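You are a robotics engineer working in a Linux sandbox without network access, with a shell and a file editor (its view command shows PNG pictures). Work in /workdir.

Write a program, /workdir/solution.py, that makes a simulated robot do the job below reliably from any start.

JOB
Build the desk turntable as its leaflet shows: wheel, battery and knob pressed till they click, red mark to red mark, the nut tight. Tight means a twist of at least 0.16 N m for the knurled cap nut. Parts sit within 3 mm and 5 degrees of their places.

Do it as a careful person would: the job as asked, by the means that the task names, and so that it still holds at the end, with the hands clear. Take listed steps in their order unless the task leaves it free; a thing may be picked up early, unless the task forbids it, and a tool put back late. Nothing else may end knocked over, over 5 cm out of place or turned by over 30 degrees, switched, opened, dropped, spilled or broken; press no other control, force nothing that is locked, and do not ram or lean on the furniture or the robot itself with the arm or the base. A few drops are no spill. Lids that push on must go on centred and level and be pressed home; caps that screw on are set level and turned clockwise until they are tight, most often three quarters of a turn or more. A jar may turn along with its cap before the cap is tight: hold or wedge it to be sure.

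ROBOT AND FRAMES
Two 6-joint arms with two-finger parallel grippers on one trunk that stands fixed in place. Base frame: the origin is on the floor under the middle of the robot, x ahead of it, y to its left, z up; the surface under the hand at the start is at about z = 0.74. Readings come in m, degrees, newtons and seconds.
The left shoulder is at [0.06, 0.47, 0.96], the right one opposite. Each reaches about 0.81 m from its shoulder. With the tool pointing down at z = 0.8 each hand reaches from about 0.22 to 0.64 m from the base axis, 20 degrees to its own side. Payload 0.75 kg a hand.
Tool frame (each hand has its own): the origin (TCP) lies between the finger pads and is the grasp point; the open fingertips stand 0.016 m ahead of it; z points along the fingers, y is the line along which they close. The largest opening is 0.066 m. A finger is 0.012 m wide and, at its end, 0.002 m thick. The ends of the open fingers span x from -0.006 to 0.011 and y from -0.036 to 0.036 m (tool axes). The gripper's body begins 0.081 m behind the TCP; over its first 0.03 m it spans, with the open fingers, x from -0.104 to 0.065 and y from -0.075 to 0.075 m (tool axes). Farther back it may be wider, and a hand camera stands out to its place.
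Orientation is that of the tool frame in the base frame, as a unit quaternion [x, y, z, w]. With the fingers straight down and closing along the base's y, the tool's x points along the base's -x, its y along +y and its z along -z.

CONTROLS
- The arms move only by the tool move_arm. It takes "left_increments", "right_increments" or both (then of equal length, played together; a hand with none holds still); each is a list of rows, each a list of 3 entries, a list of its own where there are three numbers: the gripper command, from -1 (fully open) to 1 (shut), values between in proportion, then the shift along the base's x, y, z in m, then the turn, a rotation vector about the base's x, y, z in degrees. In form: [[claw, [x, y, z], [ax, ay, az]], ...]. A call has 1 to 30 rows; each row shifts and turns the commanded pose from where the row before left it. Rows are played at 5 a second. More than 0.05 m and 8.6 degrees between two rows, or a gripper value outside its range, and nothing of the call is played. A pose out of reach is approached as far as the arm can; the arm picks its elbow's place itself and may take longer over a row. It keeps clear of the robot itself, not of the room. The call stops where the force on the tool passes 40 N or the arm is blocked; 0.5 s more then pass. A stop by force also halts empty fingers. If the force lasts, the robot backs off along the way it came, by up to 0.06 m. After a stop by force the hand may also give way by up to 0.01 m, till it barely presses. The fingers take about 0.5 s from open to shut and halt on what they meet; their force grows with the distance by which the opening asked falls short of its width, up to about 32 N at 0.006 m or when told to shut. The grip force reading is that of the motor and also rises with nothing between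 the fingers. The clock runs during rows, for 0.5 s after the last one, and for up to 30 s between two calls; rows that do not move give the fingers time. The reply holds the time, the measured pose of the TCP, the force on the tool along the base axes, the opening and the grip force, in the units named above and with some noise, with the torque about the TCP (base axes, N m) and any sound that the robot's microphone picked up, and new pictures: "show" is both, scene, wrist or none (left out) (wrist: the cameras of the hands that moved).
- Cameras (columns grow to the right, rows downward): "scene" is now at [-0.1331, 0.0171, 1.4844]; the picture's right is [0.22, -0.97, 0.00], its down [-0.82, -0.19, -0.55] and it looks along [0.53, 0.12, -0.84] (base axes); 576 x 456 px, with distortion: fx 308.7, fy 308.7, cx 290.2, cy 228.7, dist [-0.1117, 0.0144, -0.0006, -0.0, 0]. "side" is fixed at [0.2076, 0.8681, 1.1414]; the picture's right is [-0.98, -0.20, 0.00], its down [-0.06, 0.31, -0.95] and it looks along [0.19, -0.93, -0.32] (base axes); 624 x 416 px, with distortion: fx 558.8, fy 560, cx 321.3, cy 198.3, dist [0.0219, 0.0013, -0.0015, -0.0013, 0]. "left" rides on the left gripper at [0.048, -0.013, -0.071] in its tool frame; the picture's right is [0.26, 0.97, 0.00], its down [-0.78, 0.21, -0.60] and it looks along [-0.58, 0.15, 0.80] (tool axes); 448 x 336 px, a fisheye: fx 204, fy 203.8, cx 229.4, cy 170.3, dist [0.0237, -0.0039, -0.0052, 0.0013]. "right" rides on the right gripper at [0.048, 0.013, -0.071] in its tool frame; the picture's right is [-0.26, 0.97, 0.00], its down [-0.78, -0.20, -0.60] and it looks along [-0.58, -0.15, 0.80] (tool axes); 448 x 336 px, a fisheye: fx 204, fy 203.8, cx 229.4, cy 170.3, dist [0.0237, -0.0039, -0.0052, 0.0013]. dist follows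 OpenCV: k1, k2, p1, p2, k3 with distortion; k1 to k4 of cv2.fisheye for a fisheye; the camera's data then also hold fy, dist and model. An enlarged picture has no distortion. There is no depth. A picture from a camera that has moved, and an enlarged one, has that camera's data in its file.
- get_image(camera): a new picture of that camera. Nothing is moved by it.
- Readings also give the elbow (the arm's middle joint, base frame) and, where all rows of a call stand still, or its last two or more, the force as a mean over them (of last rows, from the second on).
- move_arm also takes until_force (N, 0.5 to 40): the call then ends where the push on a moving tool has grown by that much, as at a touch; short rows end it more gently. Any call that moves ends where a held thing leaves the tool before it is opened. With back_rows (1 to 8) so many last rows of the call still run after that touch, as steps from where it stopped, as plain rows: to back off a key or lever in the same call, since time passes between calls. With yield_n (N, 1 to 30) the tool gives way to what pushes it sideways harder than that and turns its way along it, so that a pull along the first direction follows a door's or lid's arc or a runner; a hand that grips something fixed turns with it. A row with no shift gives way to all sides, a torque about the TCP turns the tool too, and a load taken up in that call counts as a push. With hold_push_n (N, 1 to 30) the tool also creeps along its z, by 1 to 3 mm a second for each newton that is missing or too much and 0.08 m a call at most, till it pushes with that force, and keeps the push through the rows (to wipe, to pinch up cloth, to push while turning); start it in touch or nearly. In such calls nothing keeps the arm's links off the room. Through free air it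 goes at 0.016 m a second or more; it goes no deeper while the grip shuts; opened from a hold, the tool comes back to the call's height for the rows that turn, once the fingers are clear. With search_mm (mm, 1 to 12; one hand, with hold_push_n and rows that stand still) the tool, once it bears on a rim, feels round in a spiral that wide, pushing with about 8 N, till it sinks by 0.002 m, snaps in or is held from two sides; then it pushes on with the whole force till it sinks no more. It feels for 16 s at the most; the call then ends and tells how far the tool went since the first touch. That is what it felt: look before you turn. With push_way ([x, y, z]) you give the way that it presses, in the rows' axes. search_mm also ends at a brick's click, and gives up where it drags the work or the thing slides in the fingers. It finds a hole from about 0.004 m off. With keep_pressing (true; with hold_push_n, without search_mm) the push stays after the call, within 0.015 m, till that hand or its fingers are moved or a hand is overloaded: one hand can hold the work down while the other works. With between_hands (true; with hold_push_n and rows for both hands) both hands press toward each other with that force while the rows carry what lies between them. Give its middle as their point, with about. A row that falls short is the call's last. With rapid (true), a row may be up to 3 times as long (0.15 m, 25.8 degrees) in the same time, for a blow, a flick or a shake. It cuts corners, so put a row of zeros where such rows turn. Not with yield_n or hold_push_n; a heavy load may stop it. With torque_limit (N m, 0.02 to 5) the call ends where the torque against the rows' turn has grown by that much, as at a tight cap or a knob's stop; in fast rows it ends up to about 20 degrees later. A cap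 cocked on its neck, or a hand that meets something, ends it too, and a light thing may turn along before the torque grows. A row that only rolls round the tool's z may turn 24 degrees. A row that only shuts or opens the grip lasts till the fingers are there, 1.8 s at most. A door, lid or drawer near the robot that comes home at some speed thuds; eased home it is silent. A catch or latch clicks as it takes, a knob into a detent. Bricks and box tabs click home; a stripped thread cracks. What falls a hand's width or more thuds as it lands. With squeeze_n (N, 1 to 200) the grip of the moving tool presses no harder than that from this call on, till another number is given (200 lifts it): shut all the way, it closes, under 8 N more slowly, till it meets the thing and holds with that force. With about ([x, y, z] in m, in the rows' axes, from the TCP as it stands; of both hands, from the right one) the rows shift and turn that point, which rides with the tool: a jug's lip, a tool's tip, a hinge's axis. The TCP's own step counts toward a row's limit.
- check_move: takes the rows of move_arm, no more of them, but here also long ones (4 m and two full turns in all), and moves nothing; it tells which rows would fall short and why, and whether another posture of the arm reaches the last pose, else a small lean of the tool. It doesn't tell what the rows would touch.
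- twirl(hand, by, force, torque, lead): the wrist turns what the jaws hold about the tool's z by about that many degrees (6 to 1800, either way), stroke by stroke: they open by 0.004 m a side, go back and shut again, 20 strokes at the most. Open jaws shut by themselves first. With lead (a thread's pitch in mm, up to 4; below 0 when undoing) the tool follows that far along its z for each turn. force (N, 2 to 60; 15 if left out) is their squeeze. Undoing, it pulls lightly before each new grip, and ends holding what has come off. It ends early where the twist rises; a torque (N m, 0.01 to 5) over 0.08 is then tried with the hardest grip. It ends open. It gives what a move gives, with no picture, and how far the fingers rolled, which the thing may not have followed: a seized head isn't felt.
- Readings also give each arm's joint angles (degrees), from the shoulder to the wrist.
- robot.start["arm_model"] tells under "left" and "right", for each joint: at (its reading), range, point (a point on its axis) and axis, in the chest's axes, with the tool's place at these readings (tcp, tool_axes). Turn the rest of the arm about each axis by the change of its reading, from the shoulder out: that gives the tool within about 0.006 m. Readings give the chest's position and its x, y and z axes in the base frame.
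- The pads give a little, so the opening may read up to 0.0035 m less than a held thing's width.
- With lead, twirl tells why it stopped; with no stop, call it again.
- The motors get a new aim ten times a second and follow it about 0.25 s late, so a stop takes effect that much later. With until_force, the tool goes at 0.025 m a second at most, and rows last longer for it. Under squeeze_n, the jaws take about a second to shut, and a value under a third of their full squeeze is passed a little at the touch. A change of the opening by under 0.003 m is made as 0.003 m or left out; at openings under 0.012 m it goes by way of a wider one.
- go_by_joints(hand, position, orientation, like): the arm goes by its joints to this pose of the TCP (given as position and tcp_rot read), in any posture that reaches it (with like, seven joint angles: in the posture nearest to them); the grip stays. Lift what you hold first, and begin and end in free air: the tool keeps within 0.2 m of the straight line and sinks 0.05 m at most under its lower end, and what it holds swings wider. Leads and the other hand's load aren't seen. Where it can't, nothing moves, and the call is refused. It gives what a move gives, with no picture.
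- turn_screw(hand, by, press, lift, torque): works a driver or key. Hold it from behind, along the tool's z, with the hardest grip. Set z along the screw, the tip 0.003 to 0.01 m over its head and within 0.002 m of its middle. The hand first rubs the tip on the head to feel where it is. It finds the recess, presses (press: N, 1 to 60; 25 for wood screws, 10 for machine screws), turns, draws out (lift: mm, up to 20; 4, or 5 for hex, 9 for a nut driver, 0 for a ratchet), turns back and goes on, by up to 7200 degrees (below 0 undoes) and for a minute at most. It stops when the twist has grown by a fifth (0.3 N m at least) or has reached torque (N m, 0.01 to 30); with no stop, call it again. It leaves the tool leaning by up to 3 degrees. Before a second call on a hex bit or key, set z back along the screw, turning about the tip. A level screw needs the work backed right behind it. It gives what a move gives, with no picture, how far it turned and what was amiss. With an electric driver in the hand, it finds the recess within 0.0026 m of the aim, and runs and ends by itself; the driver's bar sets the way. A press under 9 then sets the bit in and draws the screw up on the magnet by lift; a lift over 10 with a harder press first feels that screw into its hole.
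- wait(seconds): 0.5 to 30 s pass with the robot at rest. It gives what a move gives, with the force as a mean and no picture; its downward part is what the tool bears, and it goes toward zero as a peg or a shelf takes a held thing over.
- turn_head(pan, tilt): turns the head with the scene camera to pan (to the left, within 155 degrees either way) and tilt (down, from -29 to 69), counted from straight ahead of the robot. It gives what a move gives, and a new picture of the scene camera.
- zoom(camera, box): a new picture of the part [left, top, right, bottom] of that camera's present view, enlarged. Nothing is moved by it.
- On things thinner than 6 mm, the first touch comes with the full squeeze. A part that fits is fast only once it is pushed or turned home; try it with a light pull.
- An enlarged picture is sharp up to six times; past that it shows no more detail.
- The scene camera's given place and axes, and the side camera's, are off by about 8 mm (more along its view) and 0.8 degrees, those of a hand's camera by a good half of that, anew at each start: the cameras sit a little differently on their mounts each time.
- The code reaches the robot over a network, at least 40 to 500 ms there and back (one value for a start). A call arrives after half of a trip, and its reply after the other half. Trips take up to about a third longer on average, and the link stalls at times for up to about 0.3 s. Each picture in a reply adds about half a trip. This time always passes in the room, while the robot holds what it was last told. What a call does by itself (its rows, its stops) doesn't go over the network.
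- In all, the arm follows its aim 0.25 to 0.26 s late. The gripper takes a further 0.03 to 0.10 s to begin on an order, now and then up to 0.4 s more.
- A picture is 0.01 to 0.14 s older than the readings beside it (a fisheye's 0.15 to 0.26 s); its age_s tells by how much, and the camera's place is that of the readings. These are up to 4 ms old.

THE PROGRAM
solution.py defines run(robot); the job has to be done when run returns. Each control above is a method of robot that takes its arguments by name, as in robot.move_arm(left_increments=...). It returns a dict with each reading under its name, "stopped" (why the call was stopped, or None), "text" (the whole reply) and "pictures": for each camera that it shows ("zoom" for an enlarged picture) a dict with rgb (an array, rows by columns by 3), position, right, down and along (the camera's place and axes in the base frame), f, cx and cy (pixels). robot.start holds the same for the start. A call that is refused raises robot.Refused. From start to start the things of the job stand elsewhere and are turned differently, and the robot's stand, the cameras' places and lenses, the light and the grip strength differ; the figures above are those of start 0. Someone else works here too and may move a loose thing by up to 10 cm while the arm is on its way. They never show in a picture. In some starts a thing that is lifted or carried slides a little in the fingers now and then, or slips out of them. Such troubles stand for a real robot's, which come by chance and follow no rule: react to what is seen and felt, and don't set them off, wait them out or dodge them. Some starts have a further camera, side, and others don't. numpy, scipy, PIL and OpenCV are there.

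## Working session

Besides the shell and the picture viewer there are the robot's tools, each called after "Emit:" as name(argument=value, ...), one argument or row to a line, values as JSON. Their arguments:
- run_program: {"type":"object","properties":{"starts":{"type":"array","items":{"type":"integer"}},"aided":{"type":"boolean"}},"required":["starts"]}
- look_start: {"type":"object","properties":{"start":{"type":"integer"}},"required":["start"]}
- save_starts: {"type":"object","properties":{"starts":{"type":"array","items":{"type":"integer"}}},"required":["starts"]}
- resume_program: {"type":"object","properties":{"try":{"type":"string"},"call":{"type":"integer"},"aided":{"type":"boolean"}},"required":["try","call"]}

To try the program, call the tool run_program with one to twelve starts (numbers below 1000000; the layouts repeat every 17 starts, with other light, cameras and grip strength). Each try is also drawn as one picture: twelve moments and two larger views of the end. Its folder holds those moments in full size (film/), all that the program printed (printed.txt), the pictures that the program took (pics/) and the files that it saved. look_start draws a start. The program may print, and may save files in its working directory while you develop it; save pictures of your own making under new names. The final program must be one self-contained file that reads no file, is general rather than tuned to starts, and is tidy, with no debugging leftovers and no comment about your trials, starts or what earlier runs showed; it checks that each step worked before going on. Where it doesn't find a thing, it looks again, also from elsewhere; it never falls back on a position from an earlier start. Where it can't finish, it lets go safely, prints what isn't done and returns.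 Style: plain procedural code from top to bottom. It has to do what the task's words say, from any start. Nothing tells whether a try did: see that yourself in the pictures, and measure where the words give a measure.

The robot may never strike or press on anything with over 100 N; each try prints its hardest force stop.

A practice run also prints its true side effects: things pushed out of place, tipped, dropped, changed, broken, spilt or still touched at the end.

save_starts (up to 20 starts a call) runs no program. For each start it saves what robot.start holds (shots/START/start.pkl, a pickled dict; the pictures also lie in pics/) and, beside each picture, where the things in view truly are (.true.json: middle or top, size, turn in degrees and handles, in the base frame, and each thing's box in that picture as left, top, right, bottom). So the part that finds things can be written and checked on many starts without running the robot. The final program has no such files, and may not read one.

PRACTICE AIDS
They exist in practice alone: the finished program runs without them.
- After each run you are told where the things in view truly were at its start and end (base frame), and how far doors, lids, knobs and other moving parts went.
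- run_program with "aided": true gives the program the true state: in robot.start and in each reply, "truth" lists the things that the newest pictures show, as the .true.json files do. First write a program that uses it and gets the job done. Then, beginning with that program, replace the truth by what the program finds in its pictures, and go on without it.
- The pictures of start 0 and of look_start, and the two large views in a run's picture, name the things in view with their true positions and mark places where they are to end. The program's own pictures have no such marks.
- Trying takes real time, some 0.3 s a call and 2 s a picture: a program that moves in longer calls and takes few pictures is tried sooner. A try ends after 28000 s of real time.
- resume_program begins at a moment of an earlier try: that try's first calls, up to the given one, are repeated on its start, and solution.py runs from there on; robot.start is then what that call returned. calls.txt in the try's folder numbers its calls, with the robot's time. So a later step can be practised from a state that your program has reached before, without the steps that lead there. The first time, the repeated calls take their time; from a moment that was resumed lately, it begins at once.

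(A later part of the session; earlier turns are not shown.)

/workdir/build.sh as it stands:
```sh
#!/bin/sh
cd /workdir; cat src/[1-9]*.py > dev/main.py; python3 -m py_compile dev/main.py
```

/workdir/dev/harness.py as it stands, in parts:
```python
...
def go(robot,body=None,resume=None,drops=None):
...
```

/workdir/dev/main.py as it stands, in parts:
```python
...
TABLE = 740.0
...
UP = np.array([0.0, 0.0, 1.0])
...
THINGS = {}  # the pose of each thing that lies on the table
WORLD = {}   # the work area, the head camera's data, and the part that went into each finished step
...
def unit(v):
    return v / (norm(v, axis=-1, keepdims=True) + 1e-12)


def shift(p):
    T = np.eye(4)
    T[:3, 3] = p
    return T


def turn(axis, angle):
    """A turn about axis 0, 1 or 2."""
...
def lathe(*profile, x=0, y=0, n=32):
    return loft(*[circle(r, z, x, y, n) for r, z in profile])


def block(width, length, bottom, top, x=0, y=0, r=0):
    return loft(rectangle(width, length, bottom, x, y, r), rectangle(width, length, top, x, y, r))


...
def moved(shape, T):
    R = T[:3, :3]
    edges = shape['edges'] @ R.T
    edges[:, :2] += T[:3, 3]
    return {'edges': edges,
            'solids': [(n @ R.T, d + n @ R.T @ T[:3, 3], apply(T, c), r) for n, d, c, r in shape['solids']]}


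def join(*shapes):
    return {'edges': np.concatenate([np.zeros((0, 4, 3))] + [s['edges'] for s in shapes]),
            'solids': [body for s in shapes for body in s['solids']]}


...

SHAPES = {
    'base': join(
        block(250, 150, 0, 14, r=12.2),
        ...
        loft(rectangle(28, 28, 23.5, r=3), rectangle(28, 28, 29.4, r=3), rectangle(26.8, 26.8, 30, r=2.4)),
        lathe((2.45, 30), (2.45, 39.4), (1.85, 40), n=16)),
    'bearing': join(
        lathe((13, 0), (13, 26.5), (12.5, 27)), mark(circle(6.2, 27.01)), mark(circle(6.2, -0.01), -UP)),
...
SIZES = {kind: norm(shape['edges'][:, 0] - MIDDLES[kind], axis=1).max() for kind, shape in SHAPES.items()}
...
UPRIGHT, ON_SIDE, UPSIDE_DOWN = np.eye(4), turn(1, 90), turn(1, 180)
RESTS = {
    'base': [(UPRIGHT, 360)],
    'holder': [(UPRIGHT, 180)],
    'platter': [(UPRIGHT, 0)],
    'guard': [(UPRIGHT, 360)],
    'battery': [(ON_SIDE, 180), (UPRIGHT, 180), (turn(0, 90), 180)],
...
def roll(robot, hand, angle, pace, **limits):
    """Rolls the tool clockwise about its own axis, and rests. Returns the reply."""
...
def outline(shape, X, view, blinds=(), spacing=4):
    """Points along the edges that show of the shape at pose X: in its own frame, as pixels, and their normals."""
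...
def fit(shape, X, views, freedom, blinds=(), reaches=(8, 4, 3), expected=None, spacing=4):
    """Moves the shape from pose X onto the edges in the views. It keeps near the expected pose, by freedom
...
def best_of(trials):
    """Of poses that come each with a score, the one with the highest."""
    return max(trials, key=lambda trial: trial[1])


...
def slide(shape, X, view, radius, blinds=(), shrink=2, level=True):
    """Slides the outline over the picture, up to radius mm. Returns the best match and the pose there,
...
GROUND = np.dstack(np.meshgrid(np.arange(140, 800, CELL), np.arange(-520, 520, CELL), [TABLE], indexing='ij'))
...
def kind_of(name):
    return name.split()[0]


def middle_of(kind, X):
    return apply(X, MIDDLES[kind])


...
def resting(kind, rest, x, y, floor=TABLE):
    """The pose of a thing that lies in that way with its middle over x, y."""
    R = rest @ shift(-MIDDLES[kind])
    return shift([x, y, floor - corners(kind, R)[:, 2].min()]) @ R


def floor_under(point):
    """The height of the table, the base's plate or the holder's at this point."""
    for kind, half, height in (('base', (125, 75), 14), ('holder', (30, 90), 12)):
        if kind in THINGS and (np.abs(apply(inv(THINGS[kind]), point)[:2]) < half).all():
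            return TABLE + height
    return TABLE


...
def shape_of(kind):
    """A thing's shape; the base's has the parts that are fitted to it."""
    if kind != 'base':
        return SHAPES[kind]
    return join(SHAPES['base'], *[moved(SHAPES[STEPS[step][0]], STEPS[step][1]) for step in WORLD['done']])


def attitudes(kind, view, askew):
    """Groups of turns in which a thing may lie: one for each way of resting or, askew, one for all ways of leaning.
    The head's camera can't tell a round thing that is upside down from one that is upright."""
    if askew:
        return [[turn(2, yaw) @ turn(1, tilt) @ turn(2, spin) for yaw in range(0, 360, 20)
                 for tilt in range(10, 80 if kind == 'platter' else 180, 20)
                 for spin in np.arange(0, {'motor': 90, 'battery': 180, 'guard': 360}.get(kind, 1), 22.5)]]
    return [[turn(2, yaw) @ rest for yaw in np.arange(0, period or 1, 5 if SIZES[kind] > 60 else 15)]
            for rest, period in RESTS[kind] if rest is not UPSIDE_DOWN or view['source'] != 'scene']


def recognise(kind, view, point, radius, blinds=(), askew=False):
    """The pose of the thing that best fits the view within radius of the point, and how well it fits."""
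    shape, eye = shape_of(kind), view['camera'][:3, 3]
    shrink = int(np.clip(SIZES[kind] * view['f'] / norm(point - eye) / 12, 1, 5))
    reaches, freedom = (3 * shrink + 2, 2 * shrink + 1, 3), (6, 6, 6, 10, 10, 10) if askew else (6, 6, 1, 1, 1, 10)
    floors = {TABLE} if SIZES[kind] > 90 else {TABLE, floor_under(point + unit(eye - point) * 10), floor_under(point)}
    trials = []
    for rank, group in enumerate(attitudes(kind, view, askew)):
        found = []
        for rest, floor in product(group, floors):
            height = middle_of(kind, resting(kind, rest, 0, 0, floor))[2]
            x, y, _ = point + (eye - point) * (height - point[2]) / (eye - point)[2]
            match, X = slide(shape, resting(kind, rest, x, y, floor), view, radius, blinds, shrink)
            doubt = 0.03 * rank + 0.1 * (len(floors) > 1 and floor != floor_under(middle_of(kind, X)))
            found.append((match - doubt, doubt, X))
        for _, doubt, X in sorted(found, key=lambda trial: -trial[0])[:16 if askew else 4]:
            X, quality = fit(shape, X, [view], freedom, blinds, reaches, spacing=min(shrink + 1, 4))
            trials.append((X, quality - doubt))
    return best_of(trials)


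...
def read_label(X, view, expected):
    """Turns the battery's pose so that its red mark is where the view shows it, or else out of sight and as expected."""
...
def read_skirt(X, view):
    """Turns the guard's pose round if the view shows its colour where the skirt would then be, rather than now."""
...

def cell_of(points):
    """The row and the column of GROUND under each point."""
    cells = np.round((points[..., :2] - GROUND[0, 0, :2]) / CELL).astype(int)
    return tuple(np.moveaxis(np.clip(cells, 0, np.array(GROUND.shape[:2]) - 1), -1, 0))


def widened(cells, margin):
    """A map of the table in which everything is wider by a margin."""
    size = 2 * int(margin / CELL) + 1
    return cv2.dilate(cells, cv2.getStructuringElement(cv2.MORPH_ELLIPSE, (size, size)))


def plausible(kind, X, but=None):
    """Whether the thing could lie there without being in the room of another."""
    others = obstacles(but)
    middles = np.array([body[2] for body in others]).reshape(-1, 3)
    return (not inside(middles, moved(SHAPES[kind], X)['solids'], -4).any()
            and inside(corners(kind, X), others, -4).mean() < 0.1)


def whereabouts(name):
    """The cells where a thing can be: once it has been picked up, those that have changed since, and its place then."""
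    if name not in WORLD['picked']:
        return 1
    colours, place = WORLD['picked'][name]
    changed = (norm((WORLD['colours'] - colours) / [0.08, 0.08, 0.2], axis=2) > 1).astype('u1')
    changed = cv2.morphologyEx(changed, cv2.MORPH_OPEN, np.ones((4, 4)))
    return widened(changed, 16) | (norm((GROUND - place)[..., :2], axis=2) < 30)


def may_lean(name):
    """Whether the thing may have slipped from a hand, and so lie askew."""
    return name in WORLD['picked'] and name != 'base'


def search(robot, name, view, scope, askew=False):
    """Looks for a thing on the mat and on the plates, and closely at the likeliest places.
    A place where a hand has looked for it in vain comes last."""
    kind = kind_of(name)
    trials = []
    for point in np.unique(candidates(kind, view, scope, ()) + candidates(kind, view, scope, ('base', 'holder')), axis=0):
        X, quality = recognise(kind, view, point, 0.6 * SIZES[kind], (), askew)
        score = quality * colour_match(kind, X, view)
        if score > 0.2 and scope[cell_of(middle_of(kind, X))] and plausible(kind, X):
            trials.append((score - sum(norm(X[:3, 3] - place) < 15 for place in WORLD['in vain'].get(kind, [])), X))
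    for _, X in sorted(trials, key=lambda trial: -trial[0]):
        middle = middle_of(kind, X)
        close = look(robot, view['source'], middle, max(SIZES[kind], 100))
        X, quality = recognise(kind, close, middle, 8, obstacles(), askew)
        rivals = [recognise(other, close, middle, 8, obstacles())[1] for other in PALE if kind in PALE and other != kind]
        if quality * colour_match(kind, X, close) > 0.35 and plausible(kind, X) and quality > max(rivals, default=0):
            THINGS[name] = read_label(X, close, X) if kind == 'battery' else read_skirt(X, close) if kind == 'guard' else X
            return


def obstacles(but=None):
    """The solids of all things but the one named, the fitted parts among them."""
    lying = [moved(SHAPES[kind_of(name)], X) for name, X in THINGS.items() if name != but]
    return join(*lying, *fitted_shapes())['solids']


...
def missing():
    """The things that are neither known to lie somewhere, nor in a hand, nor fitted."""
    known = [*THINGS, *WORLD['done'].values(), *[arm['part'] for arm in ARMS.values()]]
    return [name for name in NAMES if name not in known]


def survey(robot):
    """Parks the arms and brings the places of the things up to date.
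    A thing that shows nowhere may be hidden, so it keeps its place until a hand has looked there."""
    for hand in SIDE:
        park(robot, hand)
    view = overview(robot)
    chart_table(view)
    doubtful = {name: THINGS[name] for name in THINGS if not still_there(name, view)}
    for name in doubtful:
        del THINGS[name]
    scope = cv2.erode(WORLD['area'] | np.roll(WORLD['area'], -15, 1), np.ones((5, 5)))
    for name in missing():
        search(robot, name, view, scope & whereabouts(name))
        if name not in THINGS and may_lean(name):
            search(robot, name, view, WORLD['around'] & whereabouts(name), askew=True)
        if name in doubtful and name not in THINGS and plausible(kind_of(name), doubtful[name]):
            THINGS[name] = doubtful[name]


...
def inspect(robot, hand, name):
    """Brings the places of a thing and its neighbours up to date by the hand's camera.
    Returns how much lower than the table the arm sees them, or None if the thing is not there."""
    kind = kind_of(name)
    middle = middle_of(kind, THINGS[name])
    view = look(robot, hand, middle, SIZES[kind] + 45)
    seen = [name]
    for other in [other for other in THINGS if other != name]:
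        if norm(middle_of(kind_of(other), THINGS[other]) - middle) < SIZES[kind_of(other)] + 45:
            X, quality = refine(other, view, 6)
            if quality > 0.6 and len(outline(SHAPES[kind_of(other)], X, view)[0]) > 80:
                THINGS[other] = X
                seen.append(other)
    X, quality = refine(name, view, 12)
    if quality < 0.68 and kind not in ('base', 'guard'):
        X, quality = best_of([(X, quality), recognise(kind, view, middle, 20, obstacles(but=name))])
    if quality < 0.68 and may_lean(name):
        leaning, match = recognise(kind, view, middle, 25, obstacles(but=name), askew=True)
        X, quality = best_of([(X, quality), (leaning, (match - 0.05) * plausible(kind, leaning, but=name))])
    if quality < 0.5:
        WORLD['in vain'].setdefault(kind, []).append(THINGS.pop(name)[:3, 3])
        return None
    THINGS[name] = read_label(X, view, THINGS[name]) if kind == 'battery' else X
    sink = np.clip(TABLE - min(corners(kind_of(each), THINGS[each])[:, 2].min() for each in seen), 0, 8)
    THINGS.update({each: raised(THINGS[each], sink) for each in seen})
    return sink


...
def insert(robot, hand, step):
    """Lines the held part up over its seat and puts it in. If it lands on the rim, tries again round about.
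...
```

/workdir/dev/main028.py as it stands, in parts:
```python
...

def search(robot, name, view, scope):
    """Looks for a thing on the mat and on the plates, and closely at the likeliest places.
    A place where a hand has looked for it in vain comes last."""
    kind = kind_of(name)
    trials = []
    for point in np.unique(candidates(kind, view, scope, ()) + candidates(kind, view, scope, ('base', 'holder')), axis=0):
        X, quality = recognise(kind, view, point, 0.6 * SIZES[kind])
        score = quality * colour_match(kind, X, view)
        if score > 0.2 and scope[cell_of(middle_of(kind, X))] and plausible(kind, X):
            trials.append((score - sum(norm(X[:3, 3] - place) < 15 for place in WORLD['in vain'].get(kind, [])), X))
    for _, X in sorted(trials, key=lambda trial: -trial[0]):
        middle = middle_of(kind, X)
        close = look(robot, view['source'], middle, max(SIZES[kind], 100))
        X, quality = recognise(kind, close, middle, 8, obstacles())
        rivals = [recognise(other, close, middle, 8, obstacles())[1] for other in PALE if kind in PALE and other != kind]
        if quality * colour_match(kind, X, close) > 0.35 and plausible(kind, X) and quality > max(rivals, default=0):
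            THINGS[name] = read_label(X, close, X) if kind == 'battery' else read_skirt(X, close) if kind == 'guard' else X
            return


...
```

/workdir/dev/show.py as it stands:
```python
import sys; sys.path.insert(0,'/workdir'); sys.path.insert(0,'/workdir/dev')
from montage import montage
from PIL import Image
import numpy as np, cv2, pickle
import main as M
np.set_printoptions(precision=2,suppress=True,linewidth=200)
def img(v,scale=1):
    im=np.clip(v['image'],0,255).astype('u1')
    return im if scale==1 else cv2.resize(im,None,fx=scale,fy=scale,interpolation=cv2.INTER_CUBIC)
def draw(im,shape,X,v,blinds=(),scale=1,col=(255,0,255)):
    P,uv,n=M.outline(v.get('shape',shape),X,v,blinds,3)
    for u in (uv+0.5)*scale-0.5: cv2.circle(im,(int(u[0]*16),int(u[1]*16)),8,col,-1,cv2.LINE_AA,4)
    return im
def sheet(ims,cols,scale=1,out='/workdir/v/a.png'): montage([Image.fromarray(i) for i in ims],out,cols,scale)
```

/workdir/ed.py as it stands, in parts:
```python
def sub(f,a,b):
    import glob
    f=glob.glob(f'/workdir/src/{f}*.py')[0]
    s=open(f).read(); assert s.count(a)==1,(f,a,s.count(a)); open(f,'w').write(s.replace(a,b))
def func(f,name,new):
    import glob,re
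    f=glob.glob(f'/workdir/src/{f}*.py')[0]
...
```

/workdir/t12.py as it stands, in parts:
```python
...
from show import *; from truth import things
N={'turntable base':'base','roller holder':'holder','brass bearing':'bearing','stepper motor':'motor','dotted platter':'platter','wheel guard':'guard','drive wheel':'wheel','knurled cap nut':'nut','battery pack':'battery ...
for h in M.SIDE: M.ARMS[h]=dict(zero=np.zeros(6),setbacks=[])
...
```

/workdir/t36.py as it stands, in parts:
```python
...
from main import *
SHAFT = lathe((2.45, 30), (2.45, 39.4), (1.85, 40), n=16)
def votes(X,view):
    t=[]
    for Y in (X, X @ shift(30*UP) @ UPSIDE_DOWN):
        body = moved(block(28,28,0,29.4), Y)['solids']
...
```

View /workdir/v/a.png

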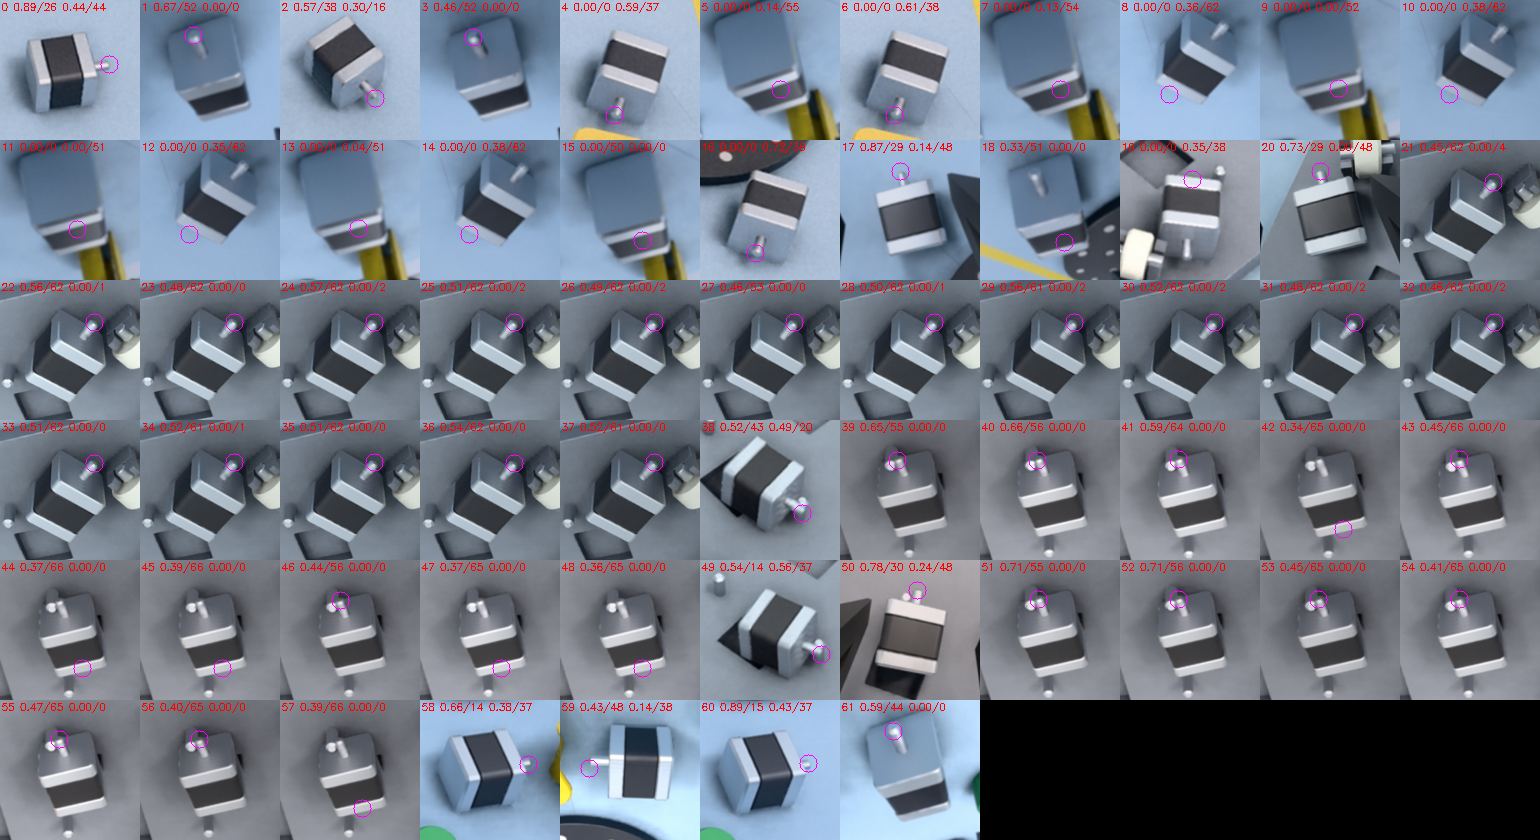

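```bash
cd /workdir && cat ed.py && cat > e3.py <<'E'
from ed import *
sub(2,'''SHAPES = {
    'base': join(''','''SHAFT = lathe((2.45, 30), (2.45, 39.4), (1.85, 40), n=16)

SHAPES = {
    'base': join(''')
sub(2,'''        lathe((2.45, 30), (2.45, 39.4), (1.85, 40), n=16)),
    'bearing\'''','''        SHAFT),
    'bearing\'''')
func(5,'attitudes','''def attitudes(kind, view, askew):
    """The turns in which a thing may lie, in groups: one for each way of resting and, if askew, one for leaning.
    Each group comes with how much it is doubted and how far the thing may tilt from it.
    The head's camera can't tell a round thing that is upside down from one that is upright."""
    rests = [(rest, period) for rest, period in RESTS[kind] if rest is not UPSIDE_DOWN or view['source'] != 'scene']
    groups = [([turn(2, yaw) @ rest for yaw in np.arange(0, period or 1, 5 if SIZES[kind] > 60 else 15)], 0.03 * rank, 1)
              for rank, (rest, period) in enumerate(rests)]
    if askew:
        spins = np.arange(0, {'motor': 90, 'battery': 180, 'guard': 360}.get(kind, 1), 22.5)
        tilts = range(10, 80 if kind == 'platter' else 180, 20)
        groups.append(([turn(2, yaw) @ turn(1, tilt) @ turn(2, spin)
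                        for yaw, tilt, spin in product(range(0, 360, 20), tilts, spins)], 0.1, 10))
    return groups
''')
func(5,'recognise','''def recognise(kind, view, point, radius, blinds=(), askew=False):
    """The pose of the thing that best fits the view within radius of the point, and how well it fits."""
    shape, eye = shape_of(kind), view['camera'][:3, 3]
    shrink = int(np.clip(SIZES[kind] * view['f'] / norm(point - eye) / 12, 1, 5))
    reaches = 3 * shrink + 2, 2 * shrink + 1, 3
    floors = {TABLE} if SIZES[kind] > 90 else {TABLE, floor_under(point + unit(eye - point) * 10), floor_under(point)}
    trials = []
    for rests, rarity, tilt in attitudes(kind, view, askew):
        found = []
        for rest, floor in product(rests, floors):
            height = middle_of(kind, resting(kind, rest, 0, 0, floor))[2]
            x, y, _ = point + (eye - point) * (height - point[2]) / (eye - point)[2]
            match, X = slide(shape, resting(kind, rest, x, y, floor), view, radius, blinds, shrink)
            doubt = rarity + 0.1 * (len(floors) > 1 and floor != floor_under(middle_of(kind, X)))
            found.append((match - doubt, doubt, X))
        for _, doubt, X in sorted(found, key=lambda trial: -trial[0])[:4 if tilt == 1 else 16]:
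            X, quality = fit(shape, X, [view], (6, 6, min(tilt, 6), tilt, tilt, 10), blinds, reaches, None, min(shrink + 1, 4))
            trials.append((X, quality - doubt))
    return best_of(trials)
''')
sub(5,'''def cell_of(points):''','''def read_shaft(X, view):
    """Turns the motor's pose so that its shaft is where the view shows it, or else out of sight."""
    trials = []
    for Y in (X, X @ shift(30 * UP) @ UPSIDE_DOWN):
        body = moved(block(28, 28, 0, 29.4), Y)['solids']
        shows = len(outline(SHAFT, Y, view, body, 2)[0]) > 8
        trials.append((Y, fit(SHAFT, Y, [view], [1] * 6, body, (4, 3), spacing=2)[1] if shows else 0.25))
    return best_of(trials)[0]


def right_way_round(kind, X, view, expected):
    """Tells apart the poses that give the battery, or a motor that has tipped over, much the same outline."""
    if kind == 'battery':
        return read_label(X, view, expected)
    return read_shaft(X, view) if kind == 'motor' and X[2, 2] < 0.8 else X


def cell_of(points):''')
func(5,'whereabouts','''def whereabouts(name):
    """The cells where a thing can be: the work area, or once it has been picked up,
    its place then and whatever has changed since."""
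    if name not in WORLD['picked']:
        return cv2.erode(WORLD['area'] | np.roll(WORLD['area'], -15, 1), np.ones((5, 5)))
    colours, place = WORLD['picked'][name]
    changed = (norm((WORLD['colours'] - colours) / [0.08, 0.08, 0.2], axis=2) > 1).astype('u1')
    changed = cv2.morphologyEx(changed, cv2.MORPH_OPEN, np.ones((4, 4)))
    return WORLD['around'] & (widened(changed, 16) | (norm((GROUND - place)[..., :2], axis=2) < 30))
''')
sub(5,'''def search(robot, name, view, scope, askew=False):''','''def search(robot, name, view, scope):''')
sub(5,'''    kind = kind_of(name)
    trials = []
    for point in np.unique(''','''    kind, askew = kind_of(name), may_lean(name)
    trials = []
    for point in np.unique(''')
sub(5,'''read_label(X, close, X) if kind == 'battery' else read_skirt(X, close) if kind == 'guard' else X''','''read_skirt(X, close) if kind == 'guard' else right_way_round(kind, X, close, X)''')
sub(5,'''    scope = cv2.erode(WORLD['area'] | np.roll(WORLD['area'], -15, 1), np.ones((5, 5)))
    for name in missing():
        search(robot, name, view, scope & whereabouts(name))
        if name not in THINGS and may_lean(name):
            search(robot, name, view, WORLD['around'] & whereabouts(name), askew=True)
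''','''    for name in missing():
        search(robot, name, view, whereabouts(name))
''')
sub(8,'''        X, quality = best_of([(X, quality), recognise(kind, view, middle, 20, obstacles(but=name))])
    if quality < 0.68 and may_lean(name):
        leaning, match = recognise(kind, view, middle, 25, obstacles(but=name), askew=True)
        X, quality = best_of([(X, quality), (leaning, (match - 0.05) * plausible(kind, leaning, but=name))])
''','''        Y, match = recognise(kind, view, middle, 22, obstacles(but=name), may_lean(name))
        X, quality = best_of([(X, quality), (Y, match * plausible(kind, Y, but=name))])
''')
sub(8,'''    THINGS[name] = read_label(X, view, THINGS[name]) if kind == 'battery' else X
''','''    THINGS[name] = right_way_round(kind, X, view, THINGS[name])
''')
E
python3 e3.py && ./build.sh; cat t12.py | head -60
```

```text
def sub(f,a,b):
    import glob
    f=glob.glob(f'/workdir/src/{f}*.py')[0]
    s=open(f).read(); assert s.count(a)==1,(f,a,s.count(a)); open(f,'w').write(s.replace(a,b))
def func(f,name,new):
    import glob,re
    f=glob.glob(f'/workdir/src/{f}*.py')[0]
    s=open(f).read(); m=re.search(r'^def '+name+r'\(.*?(?=\n\n\n|\n*\Z)',s,re.S|re.M); assert m,name
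    open(f,'w').write(s[:m.start()]+new.strip('\n')+s[m.end():] if new else s[:m.start()]+s[m.end()+3:])
# offline planning on the true layouts
import sys,time,json; sys.path.insert(0,'/workdir/dev')
from show import *; from truth import things
N={'turntable base':'base','roller holder':'holder','brass bearing':'bearing','stepper motor':'motor','dotted platter':'platter','wheel guard':'guard','drive wheel':'wheel','knurled cap nut':'nut','battery pack':'battery','speed knob':'knob','roller':'roller'}
for h in M.SIDE: M.ARMS[h]=dict(zero=np.zeros(6),setbacks=[])
def load(s):
    M.THINGS.clear(); W=M.WORLD; W['done']={}; W['leaflet']=[]; W['stuck']=[]; k=0; T=things(s)
    line=[t['centre'][1] for t in T if 'plug' in t['name']]; line=max(line)*1000+55 if line else -330
    for t in T:
        if t['name'] not in N: continue
        n=N[t['name']]; c=np.array(t['centre'])*1000
        if n=='roller':
            k+=1; n=f'roller {k}'; rest=M.RESTS['roller'][{751:1,753:2}.get(round(c[2]),0)][0]
        else: rest=M.RESTS[n][0][0]
        M.THINGS[n]=M.resting(M.kind_of(n),M.turn(2,t['yaw'])@rest,c[0],c[1],752 if n[:6]=='roller' and c[2]>760 else 740)
    if 'holder' not in M.THINGS:
        import glob,pickle
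        for f in sorted(glob.glob(f'runs/017_start{s}/cp/*.pkl'))[2:]:
            D=pickle.load(open(f,"rb"))[1]
            if "holder" in D: M.THINGS["holder"]=D["holder"]; break
    G=M.GROUND; W['area']=((G[...,0]>220)&(G[...,0]<700)&(G[...,1]>line)&(G[...,1]<line+620)).astype('u1'); W['bare']=W['area']
def tilt(T): return int(M.angle_between(T[:3,2],-M.UP))
def do(name,seat,shun=None):
    out=''
    for i in range(4):
        p=M.plan(name,seat,shun)
        if p is None: return out+' NONE'
        out+=f" {p['hand'][0]}{tilt(p['pick'])}>{tilt(p['put'])}({p['cost']:.0f})"
        if p['place'] is None: return out
        M.THINGS[name]=p['place']; out+='*'
        if shun is not None: return out
    return out+' LOOP'
if __name__=='__main__':
  for s in map(int,sys.argv[1:]) if sys.argv[1:] else range(17):
    load(s); t=time.time(); X=M.THINGS['base']; Y=M.choose_stand(); C=M.corridor(X,Y)
    print(s,X[:2,3],'->',Y[:2,3],round(M.awkwardness(Y),1),'missing',[n for n in M.NAMES if n not in M.THINGS])
    o=''
    for n in M.in_the_way(C):
        if n=='holder': o+=' HOLDER'; continue
        seat=[Y@S for k,S in M.STEPS if k==M.kind_of(n)][0]; o+=' '+n+do(n,seat,C|M.footprint([Y],25))
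    print('   clear',o); M.THINGS['base']=Y; o=''
    for i,(k,S) in enumerate(M.STEPS):
        ns=[n for n in M.THINGS if M.kind_of(n)==k]
        if not ns: continue
        n=ns[0]; o+=' '+k[:3]+do(n,Y@S); M.WORLD['done'][i]=n; del M.THINGS[n]
    print('   ',o,round(time.time()-t))
```

```bash
cd /workdir && time python3 t12.py 2>&1 | cut -c1-260 | grep -v "^   clear *$"
```

```text
0 [540.  70.] -> [325.  45.] 1.4 missing []
   clear  bearing l0>0(3)* motor l7>7(3)* wheel r0>0(3)* nut l0>0(3)* battery r7>7(10)* knob l0>0(3)*
     rol l0>0(0) rol l0>0(0) rol l15>28(5)* l17>30(1) mot l0>0(0) bea l0>0(0) whe r7>7(0) pla r22>22(3) nut l0>0(0) gua r0>0(0) kno l7>7(0) bat r45>45(7)* r0>0(0) 9
1 [500.  32.] -> [340.  15.] 0.0 missing []
   clear  roller 2 l0>0(3)* guard r0>0(3)* battery r45>45(6)*
     rol l7>37(6) rol l0>0(0) rol l0>0(6)* l7>7(0) mot l7>7(1) bea l0>0(0) whe l15>15(1) pla r15>15(1) nut l15>15(3)* l0>0(0) gua r0>0(0) kno r0>0(0) bat r0>0(0) 15
2 [534.  -6.] -> [355. -75.] 0.4 missing []
   clear  guard r0>0(3)* wheel r15>15(3)* knob r7>7(3)*
     rol l7>7(1) rol r15>15(1) rol l15>0(5) mot l37>37(4) bea l15>15(0) whe r0>0(0) pla r7>7(0) nut r0>0(0) gua r0>0(0) kno r7>7(0) bat r30>60(7)* r0>0(0) 3
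3 [493. 116.] -> [325.  45.] 1.4 missing []
   clear  roller 1 l7>7(3)* roller 2 l0>0(3)* motor r7>7(3)* guard l15>15(4)* nut l7>7(3)* knob r15>15(4)*
     rol l0>0(0) rol l0>0(0) rol l0>0(0) mot r0>0(0) bea l0>0(0) whe l15>15(1) pla r22>22(3) nut l0>0(0) gua l15>15(0) kno r15>15(0) bat r30>60(7)* r0>0(0) 10
4 [566.   9.] -> [340.  15.] 0.1 missing []
   clear  motor r7>7(3)* guard r7>7(3)* wheel l0>0(3)*
     rol l22>22(1) rol l7>37(6) rol l0>0(1) mot r0>0(0) bea l0>0(0) whe l7>7(0) pla r15>15(1) nut r15>15(8)* l15>15(4)* l0>0(0) gua r0>0(0) kno r0>0(0) bat r30>60(9)* r0>0(0) 7
5 [517.  10.] -> [ 400. -120.] 0.4 missing []
   clear  guard r22>22(7)* knob r0>0(3)*
     rol l15>15(1) rol r37>7(6) rol l0>15(4) mot r52>52(16)* r7>7(0) bea l22>22(1) whe r22>22(2) pla r7>7(0) nut r0>0(0) gua r30>30(2) kno r0>0(0) bat r7>7(10)* r45>45(7)* r0>0(0) 9
6 [537.   7.] -> [340.  15.] 0.0 missing []
   clear  bearing l15>15(3)* guard r0>0(3)* wheel l0>0(3)* nut l0>0(3)* knob r22>22(4)*
     rol l17>30(3) rol l0>0(0) rol l0>0(0) mot r0>0(0) bea l0>0(0) whe l7>7(0) pla r15>15(1) nut l0>0(0) gua r0>0(0) kno r0>0(0) bat r37>52(6)* r0>0(0) 3
7 [523. -15.] -> [325.   0.] 0.1 missing []
   clear  roller 1 l15>0(7)* motor l0>0(63)* guard r0>0(3)* wheel l7>7(4)* nut r0>0(4)*
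     rol l0>0(0) rol l37>37(3) rol l15>0(7) mot l7>7(1) bea l0>0(0) whe l7>7(0) pla r15>15(1) nut r0>0(1) gua r0>0(0) kno r0>0(0) bat r7>7(9)* r45>45(6)* r0>0(0) 13
8 [544. -74.] -> [ 400. -120.] 0.1 missing []
   clear  motor r0>0(3)* nut r7>7(3)* battery l45>45(7)* knob r7>7(3)*
     rol l15>15(0) rol l30>33(4) rol l22>37(4) mot r0>0(0) bea l22>22(1) whe r22>22(2) pla r0>0(0) nut r0>0(0) gua r7>7(0) kno r7>7(0) bat r7>7(0) 3
9 [484.  -9.] -> [370. -15.] 1.0 missing []
   clear  roller 1 l7>7(3)* roller 3 l0>0(3)* guard r0>0(3)* nut r0>0(5)*
     rol l0>0(0) rol l7>7(1) rol l0>0(0) mot l15>15(2) bea l0>0(0) whe l15>15(1) pla r15>15(1) nut r0>0(2) gua r0>0(0) kno r0>0(0) bat r30>60(8)* r0>0(0) 10
10 [556. -20.] -> [325.  15.] 0.0 missing []
   clear  roller 3 l0>0(3)* wheel l7>7(3)* nut r7>7(6)* knob r0>0(3)*
     rol l0>0(3) rol l7>37(6) rol l0>0(0) mot l7>7(0) bea l0>0(0) whe l7>7(0) pla r15>15(1) nut r0>0(2) gua r0>0(0) kno r0>0(0) bat r0>0(9)* r45>45(6)* r0>0(0) 12
11 [560.  -1.] -> [355. -75.] 0.0 missing []
   clear  roller 2 l0>0(3)* motor r7>7(3)* nut r15>15(4)*
     rol l27>22(5) rol l22>22(1) rol l7>7(1) mot r0>0(0) bea l7>7(0) whe l22>22(3) pla r0>0(0) nut r0>0(0) gua r0>0(0) kno r0>0(0) bat r7>7(9)* r45>45(6)* r0>0(0) 8
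12 [543.   2.] -> [340.   0.] 0.1 missing []
   clear  motor r7>7(3)* guard r0>0(3)* wheel l7>7(4)* nut r0>0(4)*
     rol l0>0(0) rol l7>7(0) rol l0>0(0) mot r7>7(0) bea l0>0(0) whe l7>7(0) pla r15>15(1) nut r0>0(1) gua r0>0(0) kno r22>22(1) bat r0>0(9)* r45>45(6)* r0>0(0) 4
13 [551. -27.] -> [340. -30.] 0.5 missing []
   clear  roller 3 l15>0(20)* motor r0>0(3)* wheel r7>7(3)* nut r0>0(4)* battery l45>45(11)*
     rol l0>0(0) rol l10>45(4) rol l0>0(3) mot r0>0(0) bea l0>0(0) whe r0>0(0) pla r7>7(0) nut r0>0(0) gua r0>0(0) kno r0>0(0) bat l22>22(6)* r22>22(1) 8
14 [548. -17.] -> [400.   0.] 2.6 missing []
   clear  wheel l0>0(3)*
     rol l22>26(3) rol l7>7(0) rol l7>16(3) mot r15>15(1) bea l15>15(1) whe l7>7(0) pla r7>7(0) nut r0>0(0) gua r22>22(3) kno l7>7(0) bat r37>52(7)* l0>0(0) 2
15 [473.  35.] -> [340.  15.] 0.1 missing []
   clear  bearing l0>0(4)* motor r15>15(4)* wheel r0>0(3)* battery r7>7(10)*
     rol l7>7(0) rol l7>37(4) rol l9>37(4) mot r0>0(0) bea l0>0(0) whe r0>0(0) pla r15>15(1) nut r15>15(8)* l22>22(4)* l0>0(0) gua l7>7(1) kno r0>0(0) bat r37>52(7)* r0>0(0) 4
16 [536. -21.] -> [ 370. -120.] 0.0 missing []
   clear  roller 1 r0>0(3)* bearing r15>15(4)* guard r22>22(5)* nut r22>22(5)* battery r45>45(15)* knob r0>0(3)*
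     rol r0>0(0) rol l37>37(3) rol l7>16(3) mot r15>15(1) bea r15>15(1) whe l37>37(4) pla r0>0(0) nut r0>0(0) gua r22>22(1) kno r0>0(0) bat l0>0(4)* r15>15(1) 8
real	2m7.471s
user	2m4.681s
sys	0m2.676s
```

```bash
cd /workdir && cp dev/main.py dev/main029.py && cat > solution.py <<'E'
import sys; sys.path.insert(0,'/workdir/dev')
import harness as H
def run(robot): H.go(robot,drops={'motor':2,'bearing':1,'platter':1,'battery':0.5})
E
```

```text
(no output)
```

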